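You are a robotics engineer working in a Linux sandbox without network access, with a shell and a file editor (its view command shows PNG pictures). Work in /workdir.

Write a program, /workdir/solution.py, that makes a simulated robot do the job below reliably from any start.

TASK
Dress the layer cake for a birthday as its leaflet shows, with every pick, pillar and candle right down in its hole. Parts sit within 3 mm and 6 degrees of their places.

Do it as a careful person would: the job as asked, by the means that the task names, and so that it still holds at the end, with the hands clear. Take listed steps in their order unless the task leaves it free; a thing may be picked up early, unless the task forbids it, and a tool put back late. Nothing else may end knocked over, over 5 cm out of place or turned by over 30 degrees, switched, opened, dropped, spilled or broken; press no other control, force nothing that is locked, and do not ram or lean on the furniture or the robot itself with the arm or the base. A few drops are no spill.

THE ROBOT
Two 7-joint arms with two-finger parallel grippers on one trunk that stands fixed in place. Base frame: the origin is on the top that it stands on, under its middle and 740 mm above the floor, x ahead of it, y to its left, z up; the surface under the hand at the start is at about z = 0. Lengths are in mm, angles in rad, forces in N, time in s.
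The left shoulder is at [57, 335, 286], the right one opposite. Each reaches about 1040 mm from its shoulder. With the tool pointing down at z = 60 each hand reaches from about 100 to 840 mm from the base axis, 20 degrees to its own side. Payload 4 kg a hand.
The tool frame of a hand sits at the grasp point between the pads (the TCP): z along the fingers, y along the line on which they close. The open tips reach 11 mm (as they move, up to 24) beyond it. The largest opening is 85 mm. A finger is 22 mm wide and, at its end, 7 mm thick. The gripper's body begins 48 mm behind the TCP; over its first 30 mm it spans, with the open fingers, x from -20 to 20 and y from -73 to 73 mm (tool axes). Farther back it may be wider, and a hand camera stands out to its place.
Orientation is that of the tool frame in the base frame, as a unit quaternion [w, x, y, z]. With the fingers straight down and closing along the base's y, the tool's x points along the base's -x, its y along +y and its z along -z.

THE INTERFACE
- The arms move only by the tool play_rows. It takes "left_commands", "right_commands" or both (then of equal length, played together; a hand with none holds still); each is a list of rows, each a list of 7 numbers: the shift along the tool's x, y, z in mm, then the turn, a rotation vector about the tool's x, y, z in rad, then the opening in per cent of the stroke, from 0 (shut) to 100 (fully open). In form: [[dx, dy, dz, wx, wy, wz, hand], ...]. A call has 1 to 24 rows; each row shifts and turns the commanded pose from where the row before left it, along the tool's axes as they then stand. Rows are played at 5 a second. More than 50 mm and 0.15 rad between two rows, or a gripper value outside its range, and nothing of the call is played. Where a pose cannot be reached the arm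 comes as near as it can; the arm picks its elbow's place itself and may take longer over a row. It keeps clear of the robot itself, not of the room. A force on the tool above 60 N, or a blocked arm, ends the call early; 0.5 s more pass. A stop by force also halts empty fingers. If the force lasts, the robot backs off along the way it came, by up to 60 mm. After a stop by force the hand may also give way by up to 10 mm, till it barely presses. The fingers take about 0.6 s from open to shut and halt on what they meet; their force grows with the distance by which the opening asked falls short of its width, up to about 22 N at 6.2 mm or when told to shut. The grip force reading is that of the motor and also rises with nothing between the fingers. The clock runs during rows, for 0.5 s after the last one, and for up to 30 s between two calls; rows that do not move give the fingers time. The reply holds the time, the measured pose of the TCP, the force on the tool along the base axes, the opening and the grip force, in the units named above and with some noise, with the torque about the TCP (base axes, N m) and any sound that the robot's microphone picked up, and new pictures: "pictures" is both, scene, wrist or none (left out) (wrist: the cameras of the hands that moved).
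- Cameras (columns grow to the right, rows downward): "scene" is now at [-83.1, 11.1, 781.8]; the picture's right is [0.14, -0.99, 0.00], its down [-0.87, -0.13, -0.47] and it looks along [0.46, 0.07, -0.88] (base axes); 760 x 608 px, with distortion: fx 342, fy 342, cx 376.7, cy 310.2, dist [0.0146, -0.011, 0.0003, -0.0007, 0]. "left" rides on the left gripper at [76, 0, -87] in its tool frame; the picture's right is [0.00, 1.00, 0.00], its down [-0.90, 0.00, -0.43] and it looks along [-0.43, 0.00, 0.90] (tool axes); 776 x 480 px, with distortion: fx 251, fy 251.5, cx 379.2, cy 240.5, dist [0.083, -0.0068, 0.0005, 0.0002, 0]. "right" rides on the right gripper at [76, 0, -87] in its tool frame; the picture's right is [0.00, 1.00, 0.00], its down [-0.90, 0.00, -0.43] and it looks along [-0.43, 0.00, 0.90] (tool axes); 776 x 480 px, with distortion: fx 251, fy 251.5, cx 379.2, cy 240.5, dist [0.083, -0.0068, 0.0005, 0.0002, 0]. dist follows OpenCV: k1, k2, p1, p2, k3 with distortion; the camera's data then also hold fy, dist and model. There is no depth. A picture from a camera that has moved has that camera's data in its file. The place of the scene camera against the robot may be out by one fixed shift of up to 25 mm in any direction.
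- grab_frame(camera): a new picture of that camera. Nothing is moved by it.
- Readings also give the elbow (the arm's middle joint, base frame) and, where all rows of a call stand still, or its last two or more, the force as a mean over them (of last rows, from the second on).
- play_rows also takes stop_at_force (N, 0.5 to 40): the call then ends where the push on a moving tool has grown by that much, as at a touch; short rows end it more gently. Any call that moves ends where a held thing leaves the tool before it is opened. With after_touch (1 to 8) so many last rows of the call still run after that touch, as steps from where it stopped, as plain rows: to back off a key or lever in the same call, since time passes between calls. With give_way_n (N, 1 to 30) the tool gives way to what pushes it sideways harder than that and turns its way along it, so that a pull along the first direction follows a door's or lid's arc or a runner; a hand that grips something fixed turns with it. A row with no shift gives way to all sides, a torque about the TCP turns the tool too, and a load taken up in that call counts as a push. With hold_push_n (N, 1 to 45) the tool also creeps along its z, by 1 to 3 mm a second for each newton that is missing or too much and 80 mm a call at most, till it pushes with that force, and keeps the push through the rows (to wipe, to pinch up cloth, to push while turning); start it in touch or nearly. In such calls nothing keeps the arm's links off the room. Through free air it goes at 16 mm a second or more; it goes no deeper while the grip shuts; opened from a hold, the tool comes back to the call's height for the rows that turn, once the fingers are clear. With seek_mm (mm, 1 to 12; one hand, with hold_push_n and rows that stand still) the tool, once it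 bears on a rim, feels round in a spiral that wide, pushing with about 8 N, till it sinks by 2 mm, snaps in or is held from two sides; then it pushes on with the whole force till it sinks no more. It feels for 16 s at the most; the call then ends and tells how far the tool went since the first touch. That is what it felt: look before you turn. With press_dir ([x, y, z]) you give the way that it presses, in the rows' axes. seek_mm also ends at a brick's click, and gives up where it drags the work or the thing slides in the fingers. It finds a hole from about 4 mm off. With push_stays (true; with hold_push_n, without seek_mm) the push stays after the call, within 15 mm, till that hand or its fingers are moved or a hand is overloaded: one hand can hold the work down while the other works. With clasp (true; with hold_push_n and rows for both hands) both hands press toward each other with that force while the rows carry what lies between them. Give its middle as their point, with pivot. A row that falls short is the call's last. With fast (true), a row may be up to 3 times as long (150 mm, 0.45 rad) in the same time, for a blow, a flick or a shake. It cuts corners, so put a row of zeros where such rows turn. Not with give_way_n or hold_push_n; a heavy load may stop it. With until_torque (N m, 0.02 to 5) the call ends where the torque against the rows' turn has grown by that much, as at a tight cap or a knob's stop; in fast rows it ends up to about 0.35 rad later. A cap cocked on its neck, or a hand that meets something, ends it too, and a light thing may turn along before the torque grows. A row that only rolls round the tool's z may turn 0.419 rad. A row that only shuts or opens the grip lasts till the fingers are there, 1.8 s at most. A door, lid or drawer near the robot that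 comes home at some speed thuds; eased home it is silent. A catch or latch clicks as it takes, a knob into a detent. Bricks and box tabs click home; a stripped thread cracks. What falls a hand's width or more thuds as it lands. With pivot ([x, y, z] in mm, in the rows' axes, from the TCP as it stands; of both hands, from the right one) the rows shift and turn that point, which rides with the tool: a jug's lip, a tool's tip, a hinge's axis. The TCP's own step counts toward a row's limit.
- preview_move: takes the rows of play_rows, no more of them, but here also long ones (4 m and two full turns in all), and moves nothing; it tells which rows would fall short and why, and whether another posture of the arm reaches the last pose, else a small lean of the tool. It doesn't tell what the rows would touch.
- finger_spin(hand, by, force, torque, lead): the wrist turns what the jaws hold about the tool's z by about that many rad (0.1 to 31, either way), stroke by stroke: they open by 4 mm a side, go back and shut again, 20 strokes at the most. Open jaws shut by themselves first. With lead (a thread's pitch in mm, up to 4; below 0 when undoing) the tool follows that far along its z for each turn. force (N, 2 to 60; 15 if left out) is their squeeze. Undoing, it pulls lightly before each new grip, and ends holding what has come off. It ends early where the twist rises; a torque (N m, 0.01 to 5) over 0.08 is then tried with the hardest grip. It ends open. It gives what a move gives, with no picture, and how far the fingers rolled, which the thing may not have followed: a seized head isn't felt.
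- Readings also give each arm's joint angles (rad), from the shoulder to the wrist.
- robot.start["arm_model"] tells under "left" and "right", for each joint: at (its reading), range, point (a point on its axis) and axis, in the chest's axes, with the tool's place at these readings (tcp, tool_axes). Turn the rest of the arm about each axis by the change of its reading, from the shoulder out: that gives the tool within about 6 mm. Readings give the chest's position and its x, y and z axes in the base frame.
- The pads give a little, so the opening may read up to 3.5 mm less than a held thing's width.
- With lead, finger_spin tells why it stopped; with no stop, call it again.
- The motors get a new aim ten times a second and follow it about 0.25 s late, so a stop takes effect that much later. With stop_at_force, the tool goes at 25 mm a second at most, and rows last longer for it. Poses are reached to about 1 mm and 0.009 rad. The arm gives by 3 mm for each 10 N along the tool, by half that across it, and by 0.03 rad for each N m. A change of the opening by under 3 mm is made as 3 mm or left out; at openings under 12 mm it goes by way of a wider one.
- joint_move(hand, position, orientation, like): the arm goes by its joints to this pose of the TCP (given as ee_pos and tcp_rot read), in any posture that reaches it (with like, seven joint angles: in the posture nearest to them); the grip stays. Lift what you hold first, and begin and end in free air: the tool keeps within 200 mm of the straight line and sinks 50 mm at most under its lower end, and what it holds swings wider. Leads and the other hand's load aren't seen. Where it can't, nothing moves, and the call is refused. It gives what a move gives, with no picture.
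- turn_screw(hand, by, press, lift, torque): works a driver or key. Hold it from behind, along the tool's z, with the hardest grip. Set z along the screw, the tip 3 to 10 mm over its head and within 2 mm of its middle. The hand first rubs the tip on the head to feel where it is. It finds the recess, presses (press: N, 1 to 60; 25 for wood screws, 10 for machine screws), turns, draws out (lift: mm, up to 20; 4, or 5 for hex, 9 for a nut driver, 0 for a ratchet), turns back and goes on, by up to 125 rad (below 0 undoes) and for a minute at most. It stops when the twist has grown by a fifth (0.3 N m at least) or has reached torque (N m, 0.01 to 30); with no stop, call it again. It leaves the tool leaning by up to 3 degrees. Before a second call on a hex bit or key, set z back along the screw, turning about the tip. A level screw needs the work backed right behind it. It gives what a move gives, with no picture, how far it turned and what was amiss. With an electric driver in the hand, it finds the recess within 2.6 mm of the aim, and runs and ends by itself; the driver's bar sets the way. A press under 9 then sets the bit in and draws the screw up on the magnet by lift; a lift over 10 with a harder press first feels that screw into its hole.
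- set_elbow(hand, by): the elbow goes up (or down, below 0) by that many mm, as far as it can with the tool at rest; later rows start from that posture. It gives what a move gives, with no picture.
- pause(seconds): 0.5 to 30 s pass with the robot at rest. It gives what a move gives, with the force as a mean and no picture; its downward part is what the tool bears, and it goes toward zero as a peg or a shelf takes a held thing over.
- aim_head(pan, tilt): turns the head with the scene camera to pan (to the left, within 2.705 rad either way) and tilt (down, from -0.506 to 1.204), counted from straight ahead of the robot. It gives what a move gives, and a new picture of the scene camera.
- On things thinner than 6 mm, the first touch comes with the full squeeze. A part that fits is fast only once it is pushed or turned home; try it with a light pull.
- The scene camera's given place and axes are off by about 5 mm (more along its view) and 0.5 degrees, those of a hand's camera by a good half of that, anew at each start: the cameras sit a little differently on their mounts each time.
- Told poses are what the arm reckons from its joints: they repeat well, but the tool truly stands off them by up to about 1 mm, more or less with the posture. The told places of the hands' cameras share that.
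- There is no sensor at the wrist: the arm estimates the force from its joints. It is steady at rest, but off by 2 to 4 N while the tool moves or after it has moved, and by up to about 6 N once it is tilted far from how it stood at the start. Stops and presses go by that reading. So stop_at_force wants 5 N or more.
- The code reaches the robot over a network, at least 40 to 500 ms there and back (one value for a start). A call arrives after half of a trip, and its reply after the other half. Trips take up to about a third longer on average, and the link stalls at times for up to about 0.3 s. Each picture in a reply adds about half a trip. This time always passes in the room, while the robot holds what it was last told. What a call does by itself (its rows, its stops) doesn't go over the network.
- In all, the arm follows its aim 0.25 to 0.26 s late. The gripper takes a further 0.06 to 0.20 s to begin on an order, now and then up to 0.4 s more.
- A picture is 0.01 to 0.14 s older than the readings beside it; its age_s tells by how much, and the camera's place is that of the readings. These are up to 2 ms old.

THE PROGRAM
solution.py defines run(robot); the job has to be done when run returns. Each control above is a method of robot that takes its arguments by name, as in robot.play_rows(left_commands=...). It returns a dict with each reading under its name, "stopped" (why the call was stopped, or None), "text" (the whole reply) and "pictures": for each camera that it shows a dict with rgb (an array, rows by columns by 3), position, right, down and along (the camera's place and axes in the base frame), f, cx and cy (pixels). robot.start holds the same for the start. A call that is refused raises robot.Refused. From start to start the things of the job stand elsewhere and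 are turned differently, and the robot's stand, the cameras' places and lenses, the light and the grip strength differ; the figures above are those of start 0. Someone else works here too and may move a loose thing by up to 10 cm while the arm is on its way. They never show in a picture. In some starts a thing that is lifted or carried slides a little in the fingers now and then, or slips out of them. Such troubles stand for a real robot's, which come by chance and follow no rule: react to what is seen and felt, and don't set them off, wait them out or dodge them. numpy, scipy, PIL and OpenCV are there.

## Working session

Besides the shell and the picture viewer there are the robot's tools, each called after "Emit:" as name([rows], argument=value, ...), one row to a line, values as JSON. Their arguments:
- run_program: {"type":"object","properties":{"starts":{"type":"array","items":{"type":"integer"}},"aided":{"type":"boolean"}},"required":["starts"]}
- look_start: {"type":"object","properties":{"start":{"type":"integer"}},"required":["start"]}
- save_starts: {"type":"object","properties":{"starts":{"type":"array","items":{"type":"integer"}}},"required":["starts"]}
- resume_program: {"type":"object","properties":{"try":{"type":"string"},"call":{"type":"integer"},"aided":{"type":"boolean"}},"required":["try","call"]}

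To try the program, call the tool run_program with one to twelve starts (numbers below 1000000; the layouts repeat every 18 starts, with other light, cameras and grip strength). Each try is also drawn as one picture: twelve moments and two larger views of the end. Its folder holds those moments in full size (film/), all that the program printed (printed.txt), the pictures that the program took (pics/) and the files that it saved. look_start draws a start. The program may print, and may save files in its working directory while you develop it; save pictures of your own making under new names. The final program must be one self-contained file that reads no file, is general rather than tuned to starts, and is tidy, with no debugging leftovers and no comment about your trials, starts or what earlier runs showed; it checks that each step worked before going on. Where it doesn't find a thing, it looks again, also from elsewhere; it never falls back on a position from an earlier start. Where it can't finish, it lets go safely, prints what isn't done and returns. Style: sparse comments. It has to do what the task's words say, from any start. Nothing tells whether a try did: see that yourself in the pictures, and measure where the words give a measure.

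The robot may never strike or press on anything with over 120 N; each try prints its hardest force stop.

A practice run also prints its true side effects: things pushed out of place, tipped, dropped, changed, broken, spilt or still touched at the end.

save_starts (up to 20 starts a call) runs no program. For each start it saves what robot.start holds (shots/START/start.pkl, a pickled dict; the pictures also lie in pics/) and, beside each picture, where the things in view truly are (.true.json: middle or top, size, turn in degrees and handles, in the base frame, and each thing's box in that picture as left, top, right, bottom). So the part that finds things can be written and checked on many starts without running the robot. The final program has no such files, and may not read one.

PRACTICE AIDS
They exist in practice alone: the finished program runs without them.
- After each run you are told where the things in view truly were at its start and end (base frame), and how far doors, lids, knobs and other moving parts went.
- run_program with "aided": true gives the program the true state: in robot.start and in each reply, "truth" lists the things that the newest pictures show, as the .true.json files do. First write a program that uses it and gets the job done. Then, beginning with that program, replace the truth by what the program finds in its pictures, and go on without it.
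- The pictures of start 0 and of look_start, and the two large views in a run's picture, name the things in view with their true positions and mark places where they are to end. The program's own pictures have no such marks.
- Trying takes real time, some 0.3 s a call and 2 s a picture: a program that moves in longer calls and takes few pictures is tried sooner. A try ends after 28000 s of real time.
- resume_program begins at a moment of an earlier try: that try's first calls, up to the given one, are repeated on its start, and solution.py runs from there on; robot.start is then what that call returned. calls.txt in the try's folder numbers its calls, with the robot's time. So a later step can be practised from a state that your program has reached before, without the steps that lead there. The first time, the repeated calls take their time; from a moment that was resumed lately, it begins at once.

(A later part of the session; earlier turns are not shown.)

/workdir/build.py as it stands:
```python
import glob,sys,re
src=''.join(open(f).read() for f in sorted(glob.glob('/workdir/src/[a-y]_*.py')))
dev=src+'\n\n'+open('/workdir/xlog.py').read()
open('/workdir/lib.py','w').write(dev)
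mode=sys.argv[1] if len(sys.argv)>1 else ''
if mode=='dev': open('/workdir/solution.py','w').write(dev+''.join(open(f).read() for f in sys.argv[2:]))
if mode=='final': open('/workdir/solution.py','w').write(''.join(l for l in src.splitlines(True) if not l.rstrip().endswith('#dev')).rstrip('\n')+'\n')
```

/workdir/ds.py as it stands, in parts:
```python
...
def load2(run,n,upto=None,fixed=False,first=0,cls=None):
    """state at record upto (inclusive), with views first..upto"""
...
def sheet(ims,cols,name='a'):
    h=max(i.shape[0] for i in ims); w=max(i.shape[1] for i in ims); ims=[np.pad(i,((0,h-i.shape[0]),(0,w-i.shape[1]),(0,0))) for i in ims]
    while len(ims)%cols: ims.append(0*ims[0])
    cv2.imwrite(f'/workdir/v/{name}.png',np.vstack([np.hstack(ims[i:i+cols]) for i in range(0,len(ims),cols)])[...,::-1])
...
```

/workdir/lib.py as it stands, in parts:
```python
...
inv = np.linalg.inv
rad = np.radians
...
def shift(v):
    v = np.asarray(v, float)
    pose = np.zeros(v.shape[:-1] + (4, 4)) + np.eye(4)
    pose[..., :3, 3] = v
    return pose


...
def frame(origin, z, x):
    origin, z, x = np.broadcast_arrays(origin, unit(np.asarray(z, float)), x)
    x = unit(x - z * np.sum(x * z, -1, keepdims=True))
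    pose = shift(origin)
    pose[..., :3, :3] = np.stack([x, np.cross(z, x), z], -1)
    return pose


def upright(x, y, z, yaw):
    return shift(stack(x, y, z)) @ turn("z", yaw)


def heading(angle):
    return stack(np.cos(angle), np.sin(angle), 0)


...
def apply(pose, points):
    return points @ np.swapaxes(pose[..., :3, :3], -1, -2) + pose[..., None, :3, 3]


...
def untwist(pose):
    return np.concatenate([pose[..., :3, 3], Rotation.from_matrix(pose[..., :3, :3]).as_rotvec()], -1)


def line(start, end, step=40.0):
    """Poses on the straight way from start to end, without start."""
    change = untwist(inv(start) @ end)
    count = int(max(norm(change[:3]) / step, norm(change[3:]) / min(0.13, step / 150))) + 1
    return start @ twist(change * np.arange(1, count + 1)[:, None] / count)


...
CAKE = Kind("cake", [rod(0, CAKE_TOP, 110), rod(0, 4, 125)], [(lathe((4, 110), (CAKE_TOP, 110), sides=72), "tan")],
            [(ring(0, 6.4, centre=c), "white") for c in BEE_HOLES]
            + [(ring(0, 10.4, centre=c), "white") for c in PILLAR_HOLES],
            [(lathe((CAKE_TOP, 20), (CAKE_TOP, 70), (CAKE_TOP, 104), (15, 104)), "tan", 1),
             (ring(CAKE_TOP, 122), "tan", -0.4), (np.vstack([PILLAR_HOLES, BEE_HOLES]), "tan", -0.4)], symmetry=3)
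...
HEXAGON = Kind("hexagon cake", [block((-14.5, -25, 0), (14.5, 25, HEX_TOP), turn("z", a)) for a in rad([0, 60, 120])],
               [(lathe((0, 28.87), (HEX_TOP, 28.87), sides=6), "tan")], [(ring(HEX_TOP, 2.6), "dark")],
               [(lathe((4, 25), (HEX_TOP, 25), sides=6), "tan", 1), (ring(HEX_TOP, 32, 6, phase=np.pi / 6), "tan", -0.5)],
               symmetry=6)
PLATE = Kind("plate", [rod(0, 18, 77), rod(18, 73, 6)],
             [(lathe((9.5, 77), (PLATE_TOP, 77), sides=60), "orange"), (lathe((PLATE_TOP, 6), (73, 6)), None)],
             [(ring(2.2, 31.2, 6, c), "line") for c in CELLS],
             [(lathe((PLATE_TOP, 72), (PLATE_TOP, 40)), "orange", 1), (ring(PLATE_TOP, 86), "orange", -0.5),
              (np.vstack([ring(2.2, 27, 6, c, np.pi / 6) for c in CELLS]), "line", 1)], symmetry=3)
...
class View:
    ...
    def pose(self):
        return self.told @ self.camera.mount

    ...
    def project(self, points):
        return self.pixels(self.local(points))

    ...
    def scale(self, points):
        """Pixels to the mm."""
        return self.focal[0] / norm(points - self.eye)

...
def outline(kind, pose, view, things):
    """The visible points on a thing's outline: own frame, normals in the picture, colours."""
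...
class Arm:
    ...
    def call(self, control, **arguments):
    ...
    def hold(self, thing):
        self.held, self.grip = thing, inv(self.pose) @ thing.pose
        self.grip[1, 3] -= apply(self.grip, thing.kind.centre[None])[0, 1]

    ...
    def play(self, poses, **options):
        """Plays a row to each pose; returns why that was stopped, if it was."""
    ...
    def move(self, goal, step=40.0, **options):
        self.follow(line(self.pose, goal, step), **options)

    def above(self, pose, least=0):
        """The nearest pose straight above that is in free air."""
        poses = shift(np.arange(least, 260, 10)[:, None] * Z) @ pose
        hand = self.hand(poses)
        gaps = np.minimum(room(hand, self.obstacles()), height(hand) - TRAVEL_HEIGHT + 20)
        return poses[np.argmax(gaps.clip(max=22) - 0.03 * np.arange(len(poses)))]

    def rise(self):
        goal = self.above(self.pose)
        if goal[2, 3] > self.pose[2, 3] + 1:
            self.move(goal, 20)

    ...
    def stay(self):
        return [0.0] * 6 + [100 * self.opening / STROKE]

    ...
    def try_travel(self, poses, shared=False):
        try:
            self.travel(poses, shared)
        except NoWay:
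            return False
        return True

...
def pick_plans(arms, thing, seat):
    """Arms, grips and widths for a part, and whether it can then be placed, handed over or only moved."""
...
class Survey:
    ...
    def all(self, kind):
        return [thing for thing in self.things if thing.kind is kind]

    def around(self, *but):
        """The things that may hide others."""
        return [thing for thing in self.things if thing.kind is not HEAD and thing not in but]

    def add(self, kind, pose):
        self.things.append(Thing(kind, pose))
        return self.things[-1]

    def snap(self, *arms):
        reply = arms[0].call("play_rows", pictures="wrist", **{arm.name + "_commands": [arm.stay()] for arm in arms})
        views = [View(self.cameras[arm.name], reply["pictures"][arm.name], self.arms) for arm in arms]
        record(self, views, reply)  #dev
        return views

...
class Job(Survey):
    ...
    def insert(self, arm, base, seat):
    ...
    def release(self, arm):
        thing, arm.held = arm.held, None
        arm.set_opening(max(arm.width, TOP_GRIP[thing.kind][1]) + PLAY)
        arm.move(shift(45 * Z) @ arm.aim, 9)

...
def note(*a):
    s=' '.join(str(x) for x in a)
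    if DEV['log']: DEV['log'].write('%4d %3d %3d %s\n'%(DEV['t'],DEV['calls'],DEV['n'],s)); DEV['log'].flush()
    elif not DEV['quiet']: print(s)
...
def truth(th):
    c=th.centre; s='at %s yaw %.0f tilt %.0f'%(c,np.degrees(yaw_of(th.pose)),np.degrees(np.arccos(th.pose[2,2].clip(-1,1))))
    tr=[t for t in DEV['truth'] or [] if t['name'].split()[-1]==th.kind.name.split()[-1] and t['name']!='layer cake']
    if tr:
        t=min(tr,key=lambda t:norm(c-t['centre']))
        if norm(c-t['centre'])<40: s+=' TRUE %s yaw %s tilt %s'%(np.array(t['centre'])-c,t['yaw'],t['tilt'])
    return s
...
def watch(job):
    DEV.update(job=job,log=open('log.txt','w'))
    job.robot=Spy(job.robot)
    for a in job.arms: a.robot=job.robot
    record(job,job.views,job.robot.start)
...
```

```bash
cd /workdir; sed -n 139,200p runs/013_start90/log.txt | cut -c1-200 | grep -v "cand\|cake 0"; cat > t/k3.py <<'E'
import sys; sys.path.insert(0,'/workdir')
from ds import *
def both(run,n,i,size=480):
    S=load2(run,n,upto=i+3,first=i); S2=load2(run,n,upto=i,first=i); v=S2.views[0]
    held=[a.held for a in S2.arms if a.held][0]; plate=S2.all(PLATE)[0]
    c=held.centre-12*Z; u=v.project(c).round(); half=int(62*v.scale(c)); k=size/(2*half)
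    im=cv2.resize(cv2.getRectSubPix(v.raw,(2*half,2*half),tuple(map(float,u-.5))),None,fx=k,fy=k,interpolation=cv2.INTER_CUBIC)
    for t,col in((held,(255,0,0)),(plate,(0,0,255))):
        p,nn,_=outline(t.kind,t.pose,v,S2.around(t))
        for a in (v.project(apply(t.pose,p))-u+half+.5)*k-.5: cv2.circle(im,tuple((a*16).round().astype(int).tolist()),14,col,-1,cv2.LINE_AA,4)
    return im[:size,:size]
sheet([both('013',90,i) for i in(97,98,99,114,115,116)],3)
E
python t/k3.py
```

```text
 502 353  87 == hexagon cake at [144.6 -92.7  17.8] yaw 36 tilt 0 TRUE [ 1.4 -0.3  0.2] yaw -114.0 tilt 0
 506 355  88   refit hexagon cake match 0.77 n 114 vote 0.82 shown 1.00 d [ 0.7 -0.2 -0.2] [0.  0.  0.2]
 507 356  88   plan left place w 50 gap 15.0 [ 0.  0. -1.] [ 0.   0.  35.2] [-0. -0. -1.]
 510 358  89   refit hexagon cake match 0.77 n 107 vote 0.85 shown 1.00 d [ 0.5 -0.1 -0.2] [0.  0.  0.3]
 513 360  90   refit hexagon cake match 0.83 n 120 vote 0.69 shown 1.00 d [ 0.   0.5 -0. ] [-0.  -0.  -0.2]
 518 363  90   closed 49.3 [ 0.7  0.2 -1.4] [-0.9 -1.1  2.4] at [145.5 -92.4  16.7] yaw 36 tilt 0 TRUE [-0.5 -0.6  1.3] yaw -114.0 tilt 0
 530 370  93   refit plate match 0.46 n 156 vote 0.09 shown 0.46 d [-0.5  0.1  0. ] [-0.   0.   0.5]
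 537 374  96   refit plate match 0.65 n 173 vote 0.30 shown 0.41 d [ 0.3 -0.1  0. ] [ 0.  -0.  -0.7]
 537 374  96   side off [ 0.1 -0.2  0.1]
 537 374  96   grip hexagon cake match 0.49 (0.49) n 195 d [-0.6  0.9  1.8] [ 0.5  0.1 -0.3]
 541 377  99   refit plate match 0.65 n 174 vote 0.16 shown 0.41 d [-0.   0.4  0.1] [0.  0.  0.2]
 541 377  99   side off [ 0.   0.2 -0.1]
 541 377  99   grip hexagon cake match 0.52 (0.52) n 197 d [-0.4 -0.   0.6] [-0.2  0.1 -0.4]
 544 379  99   tip at [354.6  21.7 160.6] yaw 60 tilt 0 TRUE [ 1.4 -1.7  1.4] yaw -91.0 tilt 0
 557 395  99    felt -4.299999999999996 [0.8 0.7 1.  1.  1.5 1.7 1.6 2.2 1.9 2.6 3.1 2.2 3.4 3.7 3.8] [-0.9  0.9  5.1] [ 0.7  1.7 -1.5] None
 562 399 103   refit plate match 0.51 n 517 vote 0.39 shown 0.72 d [-0.1 -0.2 -0.3] [0.  0.1 0.4]
 562 399 103   refit hexagon cake match 0.49 n 168 vote 0.44 shown 1.00 d [-1.9  0.3  0.2] [-0.   0.  -1.6]
 562 399 103   seated [-0.7  1.7  0.4] [-0.   0.  -1.7] at [354.3  23.4 151.1] yaw 59 tilt 0 TRUE [ 0.7 -1.4  3.9] yaw -91.0 tilt 6
 562 400 104 == hexagon cake at [ 162.8 -218.8   17.9] yaw 60 tilt 0 TRUE [ 1.2 -1.2  0.1] yaw 29.0 tilt 0
 570 403 105   refit hexagon cake match 0.76 n 115 vote 0.74 shown 1.00 d [ 0.3 -0.6 -0.3] [ 0.   0.  -1.3]
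 580 406 105   plan left place w 50 gap 15.0 [-0.  0. -1.] [-0.  -0.  35.2] [-0. -0. -1.]
 583 408 106   refit hexagon cake match 0.70 n 107 vote -0.20 shown 1.00 d [ 0.8  0.  -0.2] [0. 0. 0.]
 586 410 107   refit hexagon cake match 0.81 n 120 vote 0.62 shown 1.00 d [-0.1 -0.1 -0.2] [ 0.   0.  -0.1]
 591 413 107   closed 48.8 [ 0.1  2.2 -1. ] [-0.6 -0.6  3. ] at [ 163.6 -219.3   16.5] yaw 59 tilt 0 TRUE [-1.6 -1.7  1.5] yaw 29.0 tilt 0
 606 420 110   refit plate match 0.60 n 164 vote 0.23 shown 0.47 d [-0.  0. -0.] [ 0.  -0.  -0.3]
 620 425 113   refit plate match 0.69 n 143 vote 0.27 shown 0.34 d [ 0.1 -0.5  0.2] [-0.   0.  -0.4]
 620 425 113   side off [-0.9  0.5  1.6]
 620 425 113   grip hexagon cake match 0.41 (0.41) n 184 d [ 0.  -0.8  1.5] [ 0.1 -3.1  3.7]
 624 428 116   refit plate match 0.68 n 144 vote 0.33 shown 0.35 d [-0.4  0.2  0. ] [ 0.  -0.  -0.3]
 624 428 116   side off [-0.4  0.4  1.2]
 624 428 116   grip hexagon cake match 0.41 (0.41) n 183 d [-0.1 -0.3  0.5] [ 0.5 -1.9  0.8]
 627 430 116   tip at [354.4  94.6 160.7] yaw 179 tilt 0 TRUE [ 1.6  0.4 -6.7] yaw 154.0 tilt 5
 639 445 116    felt -3.4999999999999973 [1.3 1.9 2.4 2.2 1.9 2.2 2.7 2.4 1.9 2.3 2.  2.6 2.1 3.6] [-0.9  0.2  5.3] [-1.1  0.  -1.7] None
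 644 449 120   refit plate match 0.54 n 443 vote 0.29 shown 0.62 d [ 0.5  0.  -0.2] [0.1 0.  0.9]
 644 449 120   refit hexagon cake match 0.66 n 163 vote 0.65 shown 1.00 d [-1.4 -2.5  0.2] [ 0.  -0.   1.7]
 644 449 120   seated [1.4 2.5 0.3] [-0.   0.1  1.9] at [354.3  93.1 151.1] yaw -178 tilt 0 TRUE [0.7 0.9 2.9] yaw 153.0 tilt 5
 644 450 121 == hexagon cake at [ 261.4 -117.5   17.4] yaw 44 tilt 0 TRUE [ 0.6 -1.5  0.6] yaw -102.0 tilt 0
 654 452 121   plan left place w 50 gap 15.0 [-0.  0. -1.] [ 0.  -0.  35.2] [-0. -0. -1.]
 658 454 122   refit hexagon cake match 0.79 n 107 vote 0.82 shown 1.00 d [-0.7 -1.2 -0.2] [-0.   0.   3.5]
 661 456 123   refit hexagon cake match 0.83 n 120 vote 0.64 shown 1.00 d [-0.1 -0.2 -0.3] [-0.   0.   0.2]
 666 459 123   closed 49.3 [-1.7 -0.8 -1.1] [-0.1 -0.4  1.7] at [ 260.5 -119.1   16.4] yaw 48 tilt 0 TRUE [0.5 1.1 1.6] yaw -103.0 tilt 0
 680 466 126   refit plate match 0.65 n 157 vote 0.25 shown 0.47 d [-0.  -0.1  0.1] [ 0.   0.  -0.8]
 689 470 129   refit plate match 0.65 n 115 vote 0.48 shown 0.29 d [0.3 0.1 0.2] [-0.  0.  0.]
 689 470 129   side off [-0.3 -0.8  1.9]
 689 470 129   grip hexagon cake match 0.42 (0.37) n 202 d [ 3.  -0.3  7.7] [  2.4 -10.1  -1.8]
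 693 473 132   refit plate match 0.62 n 125 vote 0.37 shown 0.32 d [ 0.1  0.7 -0. ] [-0.  -0.   1.1]
 693 473 132   side off [ 0.2 -0.1  1.2]
 693 473 132   grip hexagon cake match 0.41 (0.32) n 191 d [-3.8  0.9  5.9] [ 1.  -0.6  2.2]
 696 476 135   refit plate match 0.61 n 123 vote 0.24 shown 0.36 d [-0.3 -0.4  0.1] [-0.  -0.  -0.9]
 696 476 135   side off [-0.3 -0.3  1.7]
 696 476 135   grip hexagon cake match 0.41 (0.36) n 191 d [-4.  -0.6  3.6] [ 1.5 -0.7  0.2]
 700 479 135   tip at [291.6  58.7 161.1] yaw 179 tilt 0 TRUE [ 3.4  0.3 -9.1] yaw 29.0 tilt 0
 713 495 135    free [2.2 2.3 2.4 2.3 1.8 1.9 1.2 2.3 2.6 3.3 3.3 4.1 3.8 3.2 3.4 3.4] [-1.1  0.9  3.4] [ 0.7 -0.5 -0.3]
 718 499 139   refit plate match 0.44 n 341 vote 0.11 shown 0.47 d [ 0.3  0.2 -0. ] [-0.  -0.1  2. ]
 718 499 139   refit hexagon cake match 0.73 n 164 vote 0.41 shown 1.00 d [ 0.7 -0.5 -0.3] [-0.   0.  -1.5]
 718 499 139   seated [-0.8  0.5 -0.5] [-0.   0.  -1.6] at [294.1  57.8 151.1] yaw -180 tilt 0 TRUE [-0.1  0.2  0.9] yaw 30.0 tilt 0
 718 500 140 == hive at [498.7  80.6  17.6] yaw -1 tilt 0
 726 503 141   refit hive match 0.88 n 58 vote 0.91 shown 1.00 d [0.  0.8 0.1] [-0.   0.   1.4]
 733 505 141   plan right place w 32 gap 7.1 [ 0. -0. -1.] [-0.   0.  28.6] [-0. -0. -1.]
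```

View /workdir/v/a.png

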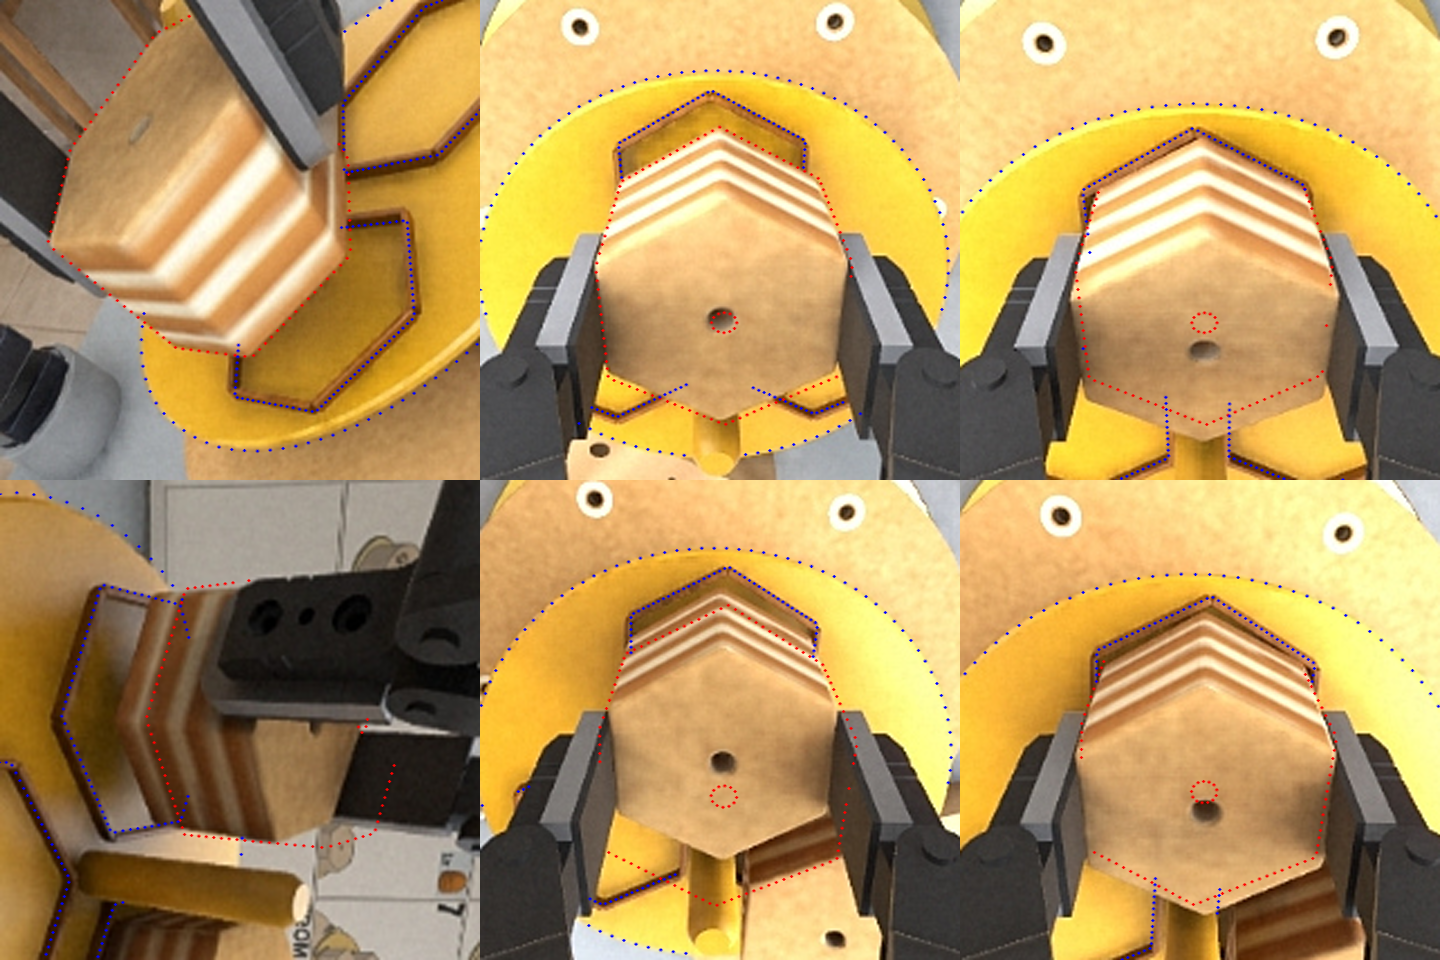

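```bash
cd /workdir; awk '$1>=560' runs/014_start3/log.txt | cut -c1-230 | grep -v "cand \|  cake 0" | grep -A40 "== candle" | head -42; echo; awk '$1>=690' runs/014_start10/log.txt | cut -c1-230 | grep -v "cand \|  cake 0\|anew" | tail -48; grep -A8 -m1 "== holder" runs/014_start0/log.txt | cut -c1-200
```

```text
 636 346  84 == candle at [ 370.2 -225.9   35.3] yaw 0 tilt 0 TRUE [-0.2  0.9  0.7] yaw -69.0 tilt 0
 640 348  85   refit candle match 0.94 n 29 vote 0.77 shown 0.67 d [2.  0.3 0.1] [ 0.  -0.9  0.3]
 640 348  85   refit rack match 0.60 n 102 vote 0.25 shown 0.89 d [ 1.4 -1.7 -0. ] [0.  0.  0.2]
 640 348  85   refit candle match 0.93 n 30 vote 0.64 shown 0.67 d [ 1.2 -0.6  0.1] [ 0.8  2.5 -0. ]
 649 351  86   refit candle match 0.82 n 30 vote 0.95 shown 0.67 d [-2.1  1.1  0.2] [-0.6 -1.3 -0.2]
 649 351  86   refit rack match 0.73 n 95 vote 0.80 shown 0.87 d [-0.2  1.9 -0.2] [ 0. -0.  0.]
 649 351  86   refit candle match 0.85 n 32 vote 0.95 shown 0.67 d [-1.7  1.7  0.1] [ 0.5 -4.4 -0.1]
 656 353  86   plan left place w 8 gap 12.6 [ 0. -0. -1.] [-0.   0.  55.5] [-0. -0. -1.]
 658 355  87   refit candle match 0.92 n 18 vote 0.55 shown 0.67 d [ 0.3 -0.5 -0.1] [ 0.4 -0.7  0.1]
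 658 355  87   refit rack match 0.73 n 103 vote 0.46 shown 0.93 d [ 0.6 -0.6 -0.1] [-0. -0.  0.]
 658 355  87   refit candle match 0.91 n 23 vote 0.50 shown 0.67 d [ 0.7 -0.7  0.1] [0.8 2.7 0. ]
 661 357  88   refit candle match 0.94 n 25 vote 0.76 shown 0.67 d [ 1.5 -0.5 -0. ] [ 0.1 -2.  -0.2]
 661 357  88   refit rack match 0.65 n 96 vote 0.27 shown 0.90 d [0.5 0.1 0. ] [-0.  -0.  -0.1]
 661 357  88   refit candle match 0.87 n 32 vote 0.68 shown 0.67 d [ 0.8 -0.1  0. ] [0.4 0.1 0.1]
 667 360  88   closed 8.2 [-0.4  0.1  0.5] [-2.2 -0.6  0.6] at [ 370.9 -225.4   37.3] yaw 3 tilt 1 TRUE [-0.9  0.4 -1.3] yaw -68.0 tilt 0
 674 364  89   refit holder match 0.79 n 33 vote 0.49 shown 0.64 d [ 2.3 -0.8  0.2] [-4.1 -5.9  2.4]
 680 367  91   refit holder match 0.82 n 43 vote 0.22 shown 0.64 d [-0.4  0.1 -0. ] [ 0.2  1.  -0. ]
 680 367  91   side off [-0.3 -0.2  0.1]
 680 367  91   grip candle match 0.74 (0.74) n 93 d [ 0.1 -0.7 -0.1] [0.1 1.3 0.2]
 683 369  91   tip at [ 247.2 -206.2   84.2] yaw -33 tilt 4 TRUE [-0.2  1.2 -2.2] yaw -104.0 tilt 5
 705 389  91    felt -1.4210854715202004e-14 [ 0.1  0.3  1.2  0.4 -0.3 -0.1 -1.1  0.   0.3 -0.2  0.2 -0.2 -0.3 -1.3 -0.2 -1.2 -1.3 -0.5  1.7] [-1.7  2.   5.4] [1.3 0.6 0.2] None
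 712 393  95   refit holder match 0.75 n 64 vote 0.88 shown 0.43 d [-0.7  0.8 -0. ] [ 0.6  0.9 -0. ]
 712 393  95   refit candle match 0.78 n 71 vote 0.93 shown 0.78 d [ 0.4 -0.1  0.4] [1.  0.9 0. ]
 712 393  95   seated [-0.1  0.3  0.6] [ 0.4  1.2 -0. ] at [ 247.1 -207.1   69.2] yaw -33 tilt 1 TRUE [-0.1  1.1 -0.2] yaw -104.0 tilt 0
 714 395  96 == candle at [ 389.3 -272.5   36.7] yaw -1 tilt 1 TRUE [-0.3  1.5 -0.7] yaw -69.0 tilt 0
 719 397  96   plan left place w 8 gap 12.2 [-0.  0. -1.] [ 0.   0.  55.5] [-0.  0. -1.]
 721 399  97   refit candle match 0.90 n 17 vote 0.49 shown 0.67 d [-0.4  0.8 -0.1] [ 0.1 -2.3 -1. ]
 721 399  97   refit rack match 0.64 n 106 vote 0.58 shown 0.93 d [-0.7  0.7  0.1] [-0.  -0.   0.1]
 721 399  97   refit candle match 0.92 n 20 vote 0.66 shown 0.67 d [0.7 0.1 0. ] [-0.1  0.7  0.1]
 725 401  98   refit candle match 0.94 n 24 vote 0.68 shown 0.67 d [0.6 1.2 0.1] [ 0.6 -3.7 -0.3]
 725 401  98   refit rack match 0.56 n 101 vote 0.56 shown 0.92 d [0.3 0.4 0.3] [-0. -0.  0.]
 725 401  98   refit candle match 0.91 n 29 vote 0.79 shown 0.67 d [ 0.8 -0.2  0. ] [-0.2  0.  -0. ]
 731 404  98   closed 8.2 [0.2 0.5 0.4] [-1.2 -0.7 -0.4] at [ 388.6 -271.7   37.3] yaw 1 tilt 0 TRUE [-0.6  0.7 -1.3] yaw -68.0 tilt 0
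 740 409  99   refit holder match 0.87 n 31 vote 0.43 shown 0.64 d [ 1.8 -0.7  0. ] [-3.3 -5.8  1. ]
 747 412 101   refit holder match 0.78 n 43 vote 0.17 shown 0.64 d [-0.5  0.3 -0. ] [ 0.8  1.2 -0. ]
 747 412 101   side off [-0.  -0.6 -0.2]
 747 412 101   grip candle match 0.76 (0.76) n 99 d [-0.4 -0.4  0.5] [0.4 0.5 0. ]
 749 414 103   refit holder match 0.85 n 43 vote 0.15 shown 0.64 d [-0.3  0.   0. ] [0.1 0.6 0.1]
 749 414 103   side off [-0.3 -0.5 -0.1]
 749 414 103   grip candle match 0.77 (0.77) n 97 d [ 0.1 -0.2 -0.1] [-0.3  0.1 -0.4]
 752 416 103   tip at [ 249.3 -288.6   84. ] yaw -39 tilt 3 TRUE [-0.3  0.6 -1. ] yaw -93.0 tilt 4
 776 438 103    felt -1.6000000000000156 [ 1.4  0.6  0.7  1.   0.7  0.3  0.5  0.9  0.1  0.2 -0.1 -0.6 -0.5  0.5  0.  -0.8 -0.8 -1.6  0.7  2.1  0.8] [-1.   1.5  4.8] [-0.6  0.6 -0. ] None

 762 424 106   refit candle match 0.92 n 25 vote 0.80 shown 0.67 d [ 0.1 -1.   0.1] [-0.3  0.7 -0.4]
 762 424 106   refit rack match 0.78 n 99 vote 0.77 shown 0.95 d [-0.1 -0.2  0.2] [-0.  -0.   0.2]
 762 424 106   refit candle match 0.87 n 25 vote 0.52 shown 0.67 d [1.5 2.6 0.1] [0.2 1.8 0.1]
 767 427 106   closed 8.0 [-0.5 -0.5  0.6] [ 0.  -0.3  0.3] at [ 367.1 -231.5   36.7] yaw -3 tilt 0 TRUE [-1.1  1.5 -0.7] yaw -105.0 tilt 1
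 773 431 107   refit holder match 0.80 n 35 vote 0.46 shown 0.64 d [ 0.8 -0.7  0. ] [-2.7 -2.6 -0.5]
 781 434 109   refit holder match 0.81 n 43 vote 0.20 shown 0.64 d [-0.1  0.3  0. ] [0.9 1.1 0. ]
 781 434 109   side off [ 0.4 -0.5 -0.5]
 781 434 109   grip candle match 0.75 (0.68) n 68 d [ 1.3 -0.3  0.5] [ 0.8 -0.5  0.3]
 784 436 111   refit holder match 0.87 n 42 vote 0.33 shown 0.64 d [-0.1 -0.   0. ] [ 0.9  0.4 -0. ]
 784 436 111   side off [ 0.4 -0.6 -0.5]
 784 436 111   grip candle match 0.70 (0.70) n 67 d [-0.4 -0.1 -0.2] [-0.6  0.9  0.7]
 786 438 111   tip at [ 204.6 -231.2   82.5] yaw -6 tilt 2 TRUE [-0.6  1.2 -0.5] yaw -107.0 tilt 4
 814 467 111    felt -7.200000000000021 [ 0.3  0.6  3.2  2.8  2.6  3.4  1.1  0.5  4.   0.1 -0.5 -0.5 -0.6 -0.2 -1.  -1.  -0.2 -0.2  0.   0.1 -0.2  0.  -0.1  0.7  0.5  0.9  0.9  1.4] [ 0.  -1.2  3.5] [-2.1 -0.3  0.5] None
 819 471 115   refit holder match 0.80 n 60 vote 0.30 shown 0.57 d [-0.8  2.   0. ] [-1.1  0.  -0.2]
 819 471 115   refit candle match 0.16 n 62 vote -0.97 shown 0.78 d [-0.3  0.  -0. ] [ 1.8  0.8 -0.1]
 819 471 115   lost candle [ 203.2 -228.7   67.4]
 819 471 115 !!  the candle is not in its place
 822 474 116   explore [ 181. -207.    8.] ['hexagon cake', 'candle']
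 832 480 118   lost holder [ 244.3 -390.2   14.3]
 832 480 118   explore [  91. -267.    6.] ['hexagon cake', 'candle']
 839 483 120 == candle at [  92.  -271.5    4.7] yaw -152 tilt 90 TRUE [-0.   4.5 -0.7] yaw 6.0 tilt 90
 839 483 120 !!  the candle can't be gripped where it is
 842 485 121 == candle at [ 380.1 -182.4   35.4] yaw -0 tilt 3 TRUE [-0.1  0.4  0.6] yaw -106.0 tilt 0
 848 487 122   refit candle match 0.91 n 27 vote 0.96 shown 0.67 d [-4.5  0.3  0.3] [-0.4 -0.4  1.5]
 848 487 122   refit rack match 0.69 n 106 vote 0.94 shown 0.98 d [-1.6 -0.   0.2] [-0.1 -0.  -0. ]
 848 487 122   refit holder match 0.04 n 37 vote -0.34 shown 1.00 d [-0.4  0.6  0. ] [ 0.8  1.1 -0.2]
 849 488 122   plan left place w 8 gap 9.7 [-0.1 -0.  -1. ] [ 0.  -0.  55.5] [-0.  0. -1.]
 852 490 123   refit candle match 0.94 n 17 vote 0.90 shown 0.67 d [0.7 0.9 0. ] [ 1.8 -0.  -0.4]
 852 490 123   refit rack match 0.74 n 102 vote 0.96 shown 0.92 d [ 0.3 -0.3  0. ] [-0.  -0.  -0.1]
 852 490 123   refit holder match 0.02 n 17 vote -0.57 shown 0.57 d [ 0.1  0.5 -0. ] [ 0.  -0.2 -0.6]
 855 492 124   refit candle match 0.95 n 23 vote 0.93 shown 0.67 d [0.1 1.3 0.1] [2.1 0.8 0.1]
 855 492 124   refit rack match 0.72 n 94 vote 0.96 shown 0.87 d [-0.1  0.1 -0. ] [-0. -0.  0.]
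 855 492 124   refit holder match 0.10 n 11 vote -0.08 shown 0.35 d [ 1.   1.2 -0.1] [0.4 1.1 1.7]
 861 495 124   closed 7.6 [2.5 0.5 0.8] [-0.7  0.8 -0.2] at [ 377.1 -181.4   37. ] yaw 5 tilt 2 TRUE [ 1.9 -1.6 -1. ] yaw -106.0 tilt 0
 867 499 125   refit holder match 0.86 n 32 vote 0.34 shown 0.64 d [-1.6  3.2  0. ] [ 6.7  3.1 -2. ]
 875 502 127   refit holder match 0.78 n 43 vote 0.54 shown 0.64 d [ 0.  -0.5 -0. ] [-1.9 -0.4  0. ]
 875 502 127   side off [-0.4  1.   0.3]
 875 502 127   grip candle match 0.81 (0.81) n 64 d [0.9 0.5 0.8] [ 0.   2.9 -0.5]
 877 504 129   refit holder match 0.83 n 42 vote 0.46 shown 0.57 d [ 0.1 -0.1  0. ] [-0.8 -0.3 -0.1]
 877 504 129   side off [-0.4  1.1  0.3]
 877 504 129   grip candle match 0.79 (0.79) n 56 d [-0.1 -0.3 -0.2] [-0.1 -0.1 -0.4]
 880 506 129   tip at [ 204.4 -230.3   81.9] yaw -21 tilt 3 TRUE [ 1.6 -1.7 -0.9] yaw -132.0 tilt 4
 891 518 129    felt 6.3999999999999915 [-0.2  0.   0.9  1.3  1.4  1.4  2.3  2.6  3.2  3.5  4.3] [-0.6 -0.8  4.8] [ 1.  -0.2 -1.7] None
 898 522 133   refit holder match 0.86 n 49 vote 0.96 shown 0.38 d [-0.7  0.2  0.1] [-1.2 -0.2 -0.1]
 898 522 133   refit candle match 0.24 n 62 vote -0.96 shown 0.78 d [-0.1 -0.7 -0. ] [-0.1 -1.3 -0. ]
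 898 522 133   lost candle [ 202.  -227.4   67.6]
 898 522 133 !!  the candle is not in its place
 899 523 133 gave up the candle is not in its place
 257 160  40 == holder at [ 201.3 -344.6   12.7] yaw -175 tilt 103 TRUE [ 0.7 -1.4 -4.7] yaw 116.0 tilt 90
 260 162  41   refit holder match 0.89 n 44 vote 0.89 shown 1.00 d [ 1.7 -1.  -0.4] [ 1.  -9.1  4.3]
 262 163  41   plan left hand over w 4 gap 5.8 [-0.3 -0.1 -1. ] [-0.8  0.  21.1] [ 1.  -0.  -0.3]
 265 165  42   refit holder match 0.81 n 58 vote 0.92 shown 1.00 d [-0.4  0.1 -0.7] [ 0.4 -0.4 -0.3]
 268 167  43   refit holder match 0.80 n 68 vote 0.90 shown 1.00 d [ 0.   0.1 -0.4] [ 2.6 -0.5  0. ]
 274 170  43   closed 0.0 [-0.7 -0.1 -1. ] [0.1 0.2 0.1] at [ 201.3 -345.6    8.6] yaw 59 tilt 89 TRUE [ 0.7  1.6 -2.6] yaw 113.0 tilt 76
 275 171  43 !!  the fingers missed the holder
 277 173  44   cake 0.45 0.45 [ 3.   0.2 -0. ] -0.4 
 277 173  44 == holder at [ 408.4 -282.1    9. ] yaw -91 tilt 90 TRUE [ 0.6 -0.9 -1. ] yaw -93.0 tilt 90
```

```bash
cd /workdir; cat > x5.py <<'E'
def run(robot):
    job=Job(robot); watch(job); tr=robot.start['truth']
    c=[t for t in tr if t['name']=='layer cake'][0]['centre']
    ask={335:45,321:43,287:41}.get(int(c[0]),38); note('ask',ask,c)
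    job.cake=job.add(CAKE,shift([c[0],c[1],0]))
    hexes=[job.add(HEXAGON,upright(t['centre'][0],t['centre'][1],0,rad(t['yaw']+90))) for t in tr if t['name']=='hexagon cake']
    for th in hexes[:2]:
        for arm,goal,w,use in pick_plans(job.arms,th,th.pose):
            arm.opening=59
            if arm.try_travel(np.array([arm.above(goal,75),goal])): break
        arm.move(shift(25*Z)@goal,10); arm.move(goal,2.5)
        arm.opening=ask; r=arm.call('play_rows',**{arm.name+'_commands':[arm.stay()]*2}); r=arm.call('pause',seconds=2)
        note('closed',arm.width,r[arm.name+'_grip_force']); arm.hold(th)
        arm.play(line(arm.pose,shift(150*Z)@goal,10)); r=arm.call('pause',seconds=25); job.snap(arm); note('up',arm.width,r[arm.name+'_grip_force'],truth(th))
        arm.play(line(arm.pose,shift(6*Z)@goal,10)); out=[]
        for l in np.arange(5,-7,-1.): arm.play((shift(l*Z)@goal)[None]); out.append(arm.force[2])
        note('press',np.round(out,1)); job.release(arm); arm.rise()
    def err(a,g): return (a.pose[:3,3]-g[:3,3]).round(1).tolist()
    for arm in job.arms:
        for p,y in(((c[0]-60,c[1]+40,260),0.3),((c[0]+50,c[1]-50,150),-1.2)):
            g=frame(np.array(p,float),-Z,-heading(y)); arm.opening=20
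            if not arm.try_travel(np.array([shift(60*Z)@g,g])): continue
            arm.move(g,10); out=[err(arm,g)]
            for k in range(1,7): h=shift(-.8*k*Z)@g; arm.play(h[None]); out.append(err(arm,h))
            note(arm.name,'plain',out); arm.call('pause',seconds=2); note('  later',err(arm,h),np.degrees(untwist(inv(h)@arm.pose)[3:]))
            arm.move(shift(20*Z)@g,10); arm.move(g,10); out=[err(arm,g)]; bias=np.zeros(3); h=g
            for k in range(1,9):
                bias-=0.7*(arm.pose[:3,3]-h[:3,3]); h=shift(-.8*k*Z)@g; aim=shift(bias)@h
                rows=np.c_[untwist(inv(arm.aim)@aim)[None],[100*20/85]].tolist(); arm.aim=aim; arm.call('play_rows',**{arm.name+'_commands':rows}); out.append(err(arm,h))
            note(arm.name,'corr ',out,bias)
            arm.rise()
E
python build.py dev x5.py
```

```text
(no output)
```

Emit:
run_program(starts=[0,3,10,1], aided=true)

```text
start 0: the program ran to its end; ended at 209 s after 125 calls; force stops 0; side effects: none; picture: runs/015_start0/film.png
truly, at the start (base frame, mm): layer cake middle [335.0, 60.0, 39.0], turned -90.0 degrees; cake pillar middle [281.0, 478.0, 11.0], turned -116.0 degrees; cake pillar middle [307.0, 314.0, 50.0], turned -94.0 degrees; cake pillar middle [387.0, 270.0, 11.0], turned 38.0 degrees; honeycomb plate middle [560.0, 385.0, 37.0], turned -119.0 degrees; hexagon cake middle [262.0, -119.0, 18.0], turned -102.0 degrees; candle holder middle [244.0, -297.0, 8.0], turned 180.0 degrees; birthday candle middle [436.0, -116.0, 36.0], turned -100.0 degrees; hexagon cake middle [146.0, -93.0, 18.0], turned -114.0 degrees; candle holder middle [409.0, -283.0, 8.0], turned -93.0 degrees; birthday candle middle [427.0, -166.0, 36.0], turned -100.0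 degrees; hexagon cake middle [164.0, -220.0, 18.0], turned 29.0 degrees; candle holder middle [202.0, -346.0, 8.0], turned 116.0 degrees; birthday candle middle [418.0, -215.0, 36.0], turned -100.0 degrees; sugar bee middle [175.0, 102.0, 8.0], turned -122.0 degrees; sugar bee middle [248.0, 524.0, 8.0], turned -68.0 degrees
truly, at the end (base frame, mm): layer cake middle [335.0, 60.0, 39.0], turned -90.0 degrees; cake pillar middle [281.0, 478.0, 11.0], turned -116.0 degrees; cake pillar middle [307.0, 314.0, 50.0], turned -94.0 degrees; cake pillar middle [387.0, 270.0, 11.0], turned 38.0 degrees; honeycomb plate middle [560.0, 385.0, 37.0], turned -119.0 degrees; hexagon cake middle [260.0, -120.0, 18.0], turned -102.0 degrees; candle holder middle [244.0, -297.0, 8.0], turned 180.0 degrees; birthday candle middle [436.0, -116.0, 36.0], turned -100.0 degrees; hexagon cake middle [146.0, -93.0, 18.0], turned -114.0 degrees; candle holder middle [409.0, -283.0, 8.0], turned -93.0 degrees; birthday candle middle [427.0, -166.0, 36.0], turned -100.0 degrees; hexagon cake middle [164.0, -220.0, 18.0], turned 29.0 degrees; candle holder middle [202.0, -346.0, 8.0], turned 116.0 degrees; birthday candle middle [418.0, -215.0, 36.0], turned -100.0 degrees; sugar bee middle [175.0, 102.0, 8.0], turned -122.0 degrees; sugar bee middle [248.0, 524.0, 8.0], turned -68.0 degrees

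start 3: the program ran to its end; ended at 246 s after 128 calls; force stops 0; side effects: party cell broken; picture: runs/015_start3/film.png
truly, at the start (base frame, mm): layer cake middle [321.0, -16.0, 39.0], turned -95.0 degrees; cake pillar middle [401.0, 340.0, 11.0], turned 175.0 degrees; cake pillar middle [357.0, 215.0, 50.0], turned -90.0 degrees; cake pillar middle [357.0, 160.0, 50.0], turned -90.0 degrees; honeycomb plate middle [518.0, 272.0, 37.0], turned -89.0 degrees; hexagon cake middle [248.0, -206.0, 18.0], turned -76.0 degrees; candle holder middle [164.0, -276.0, 8.0], turned -25.0 degrees; birthday candle middle [370.0, -225.0, 36.0], turned -69.0 degrees; hexagon cake middle [252.0, -289.0, 18.0], turned -69.0 degrees; candle holder middle [368.0, -412.0, 8.0], turned -171.0 degrees; birthday candle middle [389.0, -271.0, 36.0], turned -69.0 degrees; hexagon cake middle [257.0, -428.0, 18.0], turned 6.0 degrees; candle holder middle [463.0, -324.0, 8.0], turned 110.0 degrees; birthday candle middle [407.0, -318.0, 36.0], turned -69.0 degrees; sugar bee middle [141.0, 77.0, 8.0], turned -126.0 degrees; sugar bee middle [305.0, 335.0, 8.0], turned 98.0 degrees
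truly, at the end (base frame, mm): layer cake middle [321.0, -16.0, 39.0], turned -95.0 degrees; cake pillar middle [401.0, 340.0, 11.0], turned 175.0 degrees; cake pillar middle [357.0, 215.0, 50.0], turned -90.0 degrees; cake pillar middle [357.0, 160.0, 50.0], turned -90.0 degrees; honeycomb plate middle [518.0, 272.0, 37.0], turned -89.0 degrees; hexagon cake middle [248.0, -207.0, 18.0], turned -76.0 degrees; candle holder middle [164.0, -276.0, 8.0], turned -25.0 degrees; birthday candle middle [370.0, -225.0, 36.0], turned -69.0 degrees; hexagon cake middle [252.0, -289.0, 18.0], turned -69.0 degrees; candle holder middle [368.0, -412.0, 8.0], turned -171.0 degrees; birthday candle middle [389.0, -271.0, 36.0], turned -69.0 degrees; hexagon cake middle [257.0, -428.0, 18.0], turned 6.0 degrees; candle holder middle [463.0, -324.0, 8.0], turned 110.0 degrees; birthday candle middle [407.0, -318.0, 36.0], turned -69.0 degrees; sugar bee middle [141.0, 77.0, 8.0], turned -126.0 degrees; sugar bee middle [305.0, 335.0, 8.0], turned 98.0 degrees

start 10: the program ran to its end; ended at 237 s after 128 calls; force stops 0; side effects: none; picture: runs/015_start10/film.png
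truly, at the start (base frame, mm): layer cake middle [287.0, 15.0, 39.0], turned -91.0 degrees; cake pillar middle [372.0, 436.0, 11.0], turned 35.0 degrees; cake pillar middle [329.0, 248.0, 50.0], turned -91.0 degrees; cake pillar middle [328.0, 193.0, 50.0], turned -91.0 degrees; honeycomb plate middle [551.0, 305.0, 37.0], turned 97.0 degrees; hexagon cake middle [75.0, -138.0, 18.0], turned -172.0 degrees; candle holder middle [447.0, -108.0, 8.0], turned -145.0 degrees; birthday candle middle [380.0, -182.0, 36.0], turned -106.0 degrees; hexagon cake middle [205.0, -233.0, 18.0], turned -65.0 degrees; candle holder middle [444.0, -239.0, 8.0], turned 83.0 degrees; birthday candle middle [366.0, -231.0, 36.0], turned -106.0 degrees; hexagon cake middle [195.0, -358.0, 18.0], turned 123.0 degrees; candle holder middle [120.0, -224.0, 8.0], turned 136.0 degrees; birthday candle middle [353.0, -279.0, 36.0], turned -106.0 degrees; sugar bee middle [260.0, 352.0, 8.0], turned 85.0 degrees; sugar bee middle [191.0, 275.0, 23.0], turned 71.0 degrees
truly, at the end (base frame, mm): layer cake middle [287.0, 15.0, 39.0], turned -91.0 degrees; cake pillar middle [372.0, 436.0, 11.0], turned 35.0 degrees; cake pillar middle [329.0, 248.0, 50.0], turned -91.0 degrees; cake pillar middle [328.0, 193.0, 50.0], turned -91.0 degrees; honeycomb plate middle [551.0, 305.0, 37.0], turned 97.0 degrees; hexagon cake middle [75.0, -138.0, 18.0], turned -172.0 degrees; candle holder middle [447.0, -108.0, 8.0], turned -145.0 degrees; birthday candle middle [380.0, -182.0, 36.0], turned -106.0 degrees; hexagon cake middle [204.0, -234.0, 18.0], turned -65.0 degrees; candle holder middle [444.0, -239.0, 8.0], turned 83.0 degrees; birthday candle middle [366.0, -231.0, 36.0], turned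 -106.0 degrees; hexagon cake middle [195.0, -358.0, 18.0], turned 123.0 degrees; candle holder middle [120.0, -224.0, 8.0], turned 136.0 degrees; birthday candle middle [353.0, -279.0, 36.0], turned -106.0 degrees; sugar bee middle [260.0, 352.0, 8.0], turned 85.0 degrees; sugar bee middle [191.0, 275.0, 23.0], turned 71.0 degrees

start 1: the program ran to its end; ended at 251 s after 127 calls; force stops 0; side effects: none; picture: runs/015_start1/film.png
truly, at the start (base frame, mm): layer cake middle [343.0, 59.0, 39.0], turned -90.0 degrees; cake pillar middle [359.0, 384.0, 50.0], turned -82.0 degrees; cake pillar middle [367.0, 330.0, 50.0], turned -82.0 degrees; cake pillar middle [374.0, 275.0, 50.0], turned -82.0 degrees; honeycomb plate middle [521.0, 365.0, 37.0], turned -105.0 degrees; hexagon cake middle [237.0, -147.0, 18.0], turned -99.0 degrees; candle holder middle [410.0, -271.0, 8.0], turned 107.0 degrees; birthday candle middle [379.0, -146.0, 36.0], turned -89.0 degrees; hexagon cake middle [342.0, -331.0, 18.0], turned -171.0 degrees; candle holder middle [206.0, -287.0, 8.0], turned -90.0 degrees; birthday candle middle [380.0, -196.0, 36.0], turned -89.0 degrees; hexagon cake middle [105.0, -216.0, 18.0], turned -115.0 degrees; candle holder middle [502.0, -65.0, 8.0], turned -33.0 degrees; birthday candle middle [381.0, -246.0, 36.0], turned -89.0 degrees; sugar bee middle [148.0, 249.0, 19.0], turned 34.0 degrees; sugar bee middle [98.0, -53.0, 8.0], turned -54.0 degrees
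truly, at the end (base frame, mm): layer cake middle [343.0, 59.0, 39.0], turned -90.0 degrees; cake pillar middle [359.0, 384.0, 50.0], turned -82.0 degrees; cake pillar middle [367.0, 330.0, 50.0], turned -82.0 degrees; cake pillar middle [374.0, 275.0, 50.0], turned -82.0 degrees; honeycomb plate middle [521.0, 365.0, 37.0], turned -105.0 degrees; hexagon cake middle [237.0, -148.0, 18.0], turned -99.0 degrees; candle holder middle [410.0, -271.0, 8.0], turned 107.0 degrees; birthday candle middle [379.0, -146.0, 36.0], turned -89.0 degrees; hexagon cake middle [343.0, -332.0, 18.0], turned -171.0 degrees; candle holder middle [206.0, -287.0, 8.0], turned -90.0 degrees; birthday candle middle [380.0, -196.0, 36.0], turned -89.0 degrees; hexagon cake middle [105.0, -216.0, 18.0], turned -115.0 degrees; candle holder middle [502.0, -65.0, 8.0], turned -33.0 degrees; birthday candle middle [381.0, -246.0, 36.0], turned -89.0 degrees; sugar bee middle [148.0, 249.0, 19.0], turned 34.0 degrees; sugar bee middle [98.0, -53.0, 8.0], turned -54.0 degrees
```

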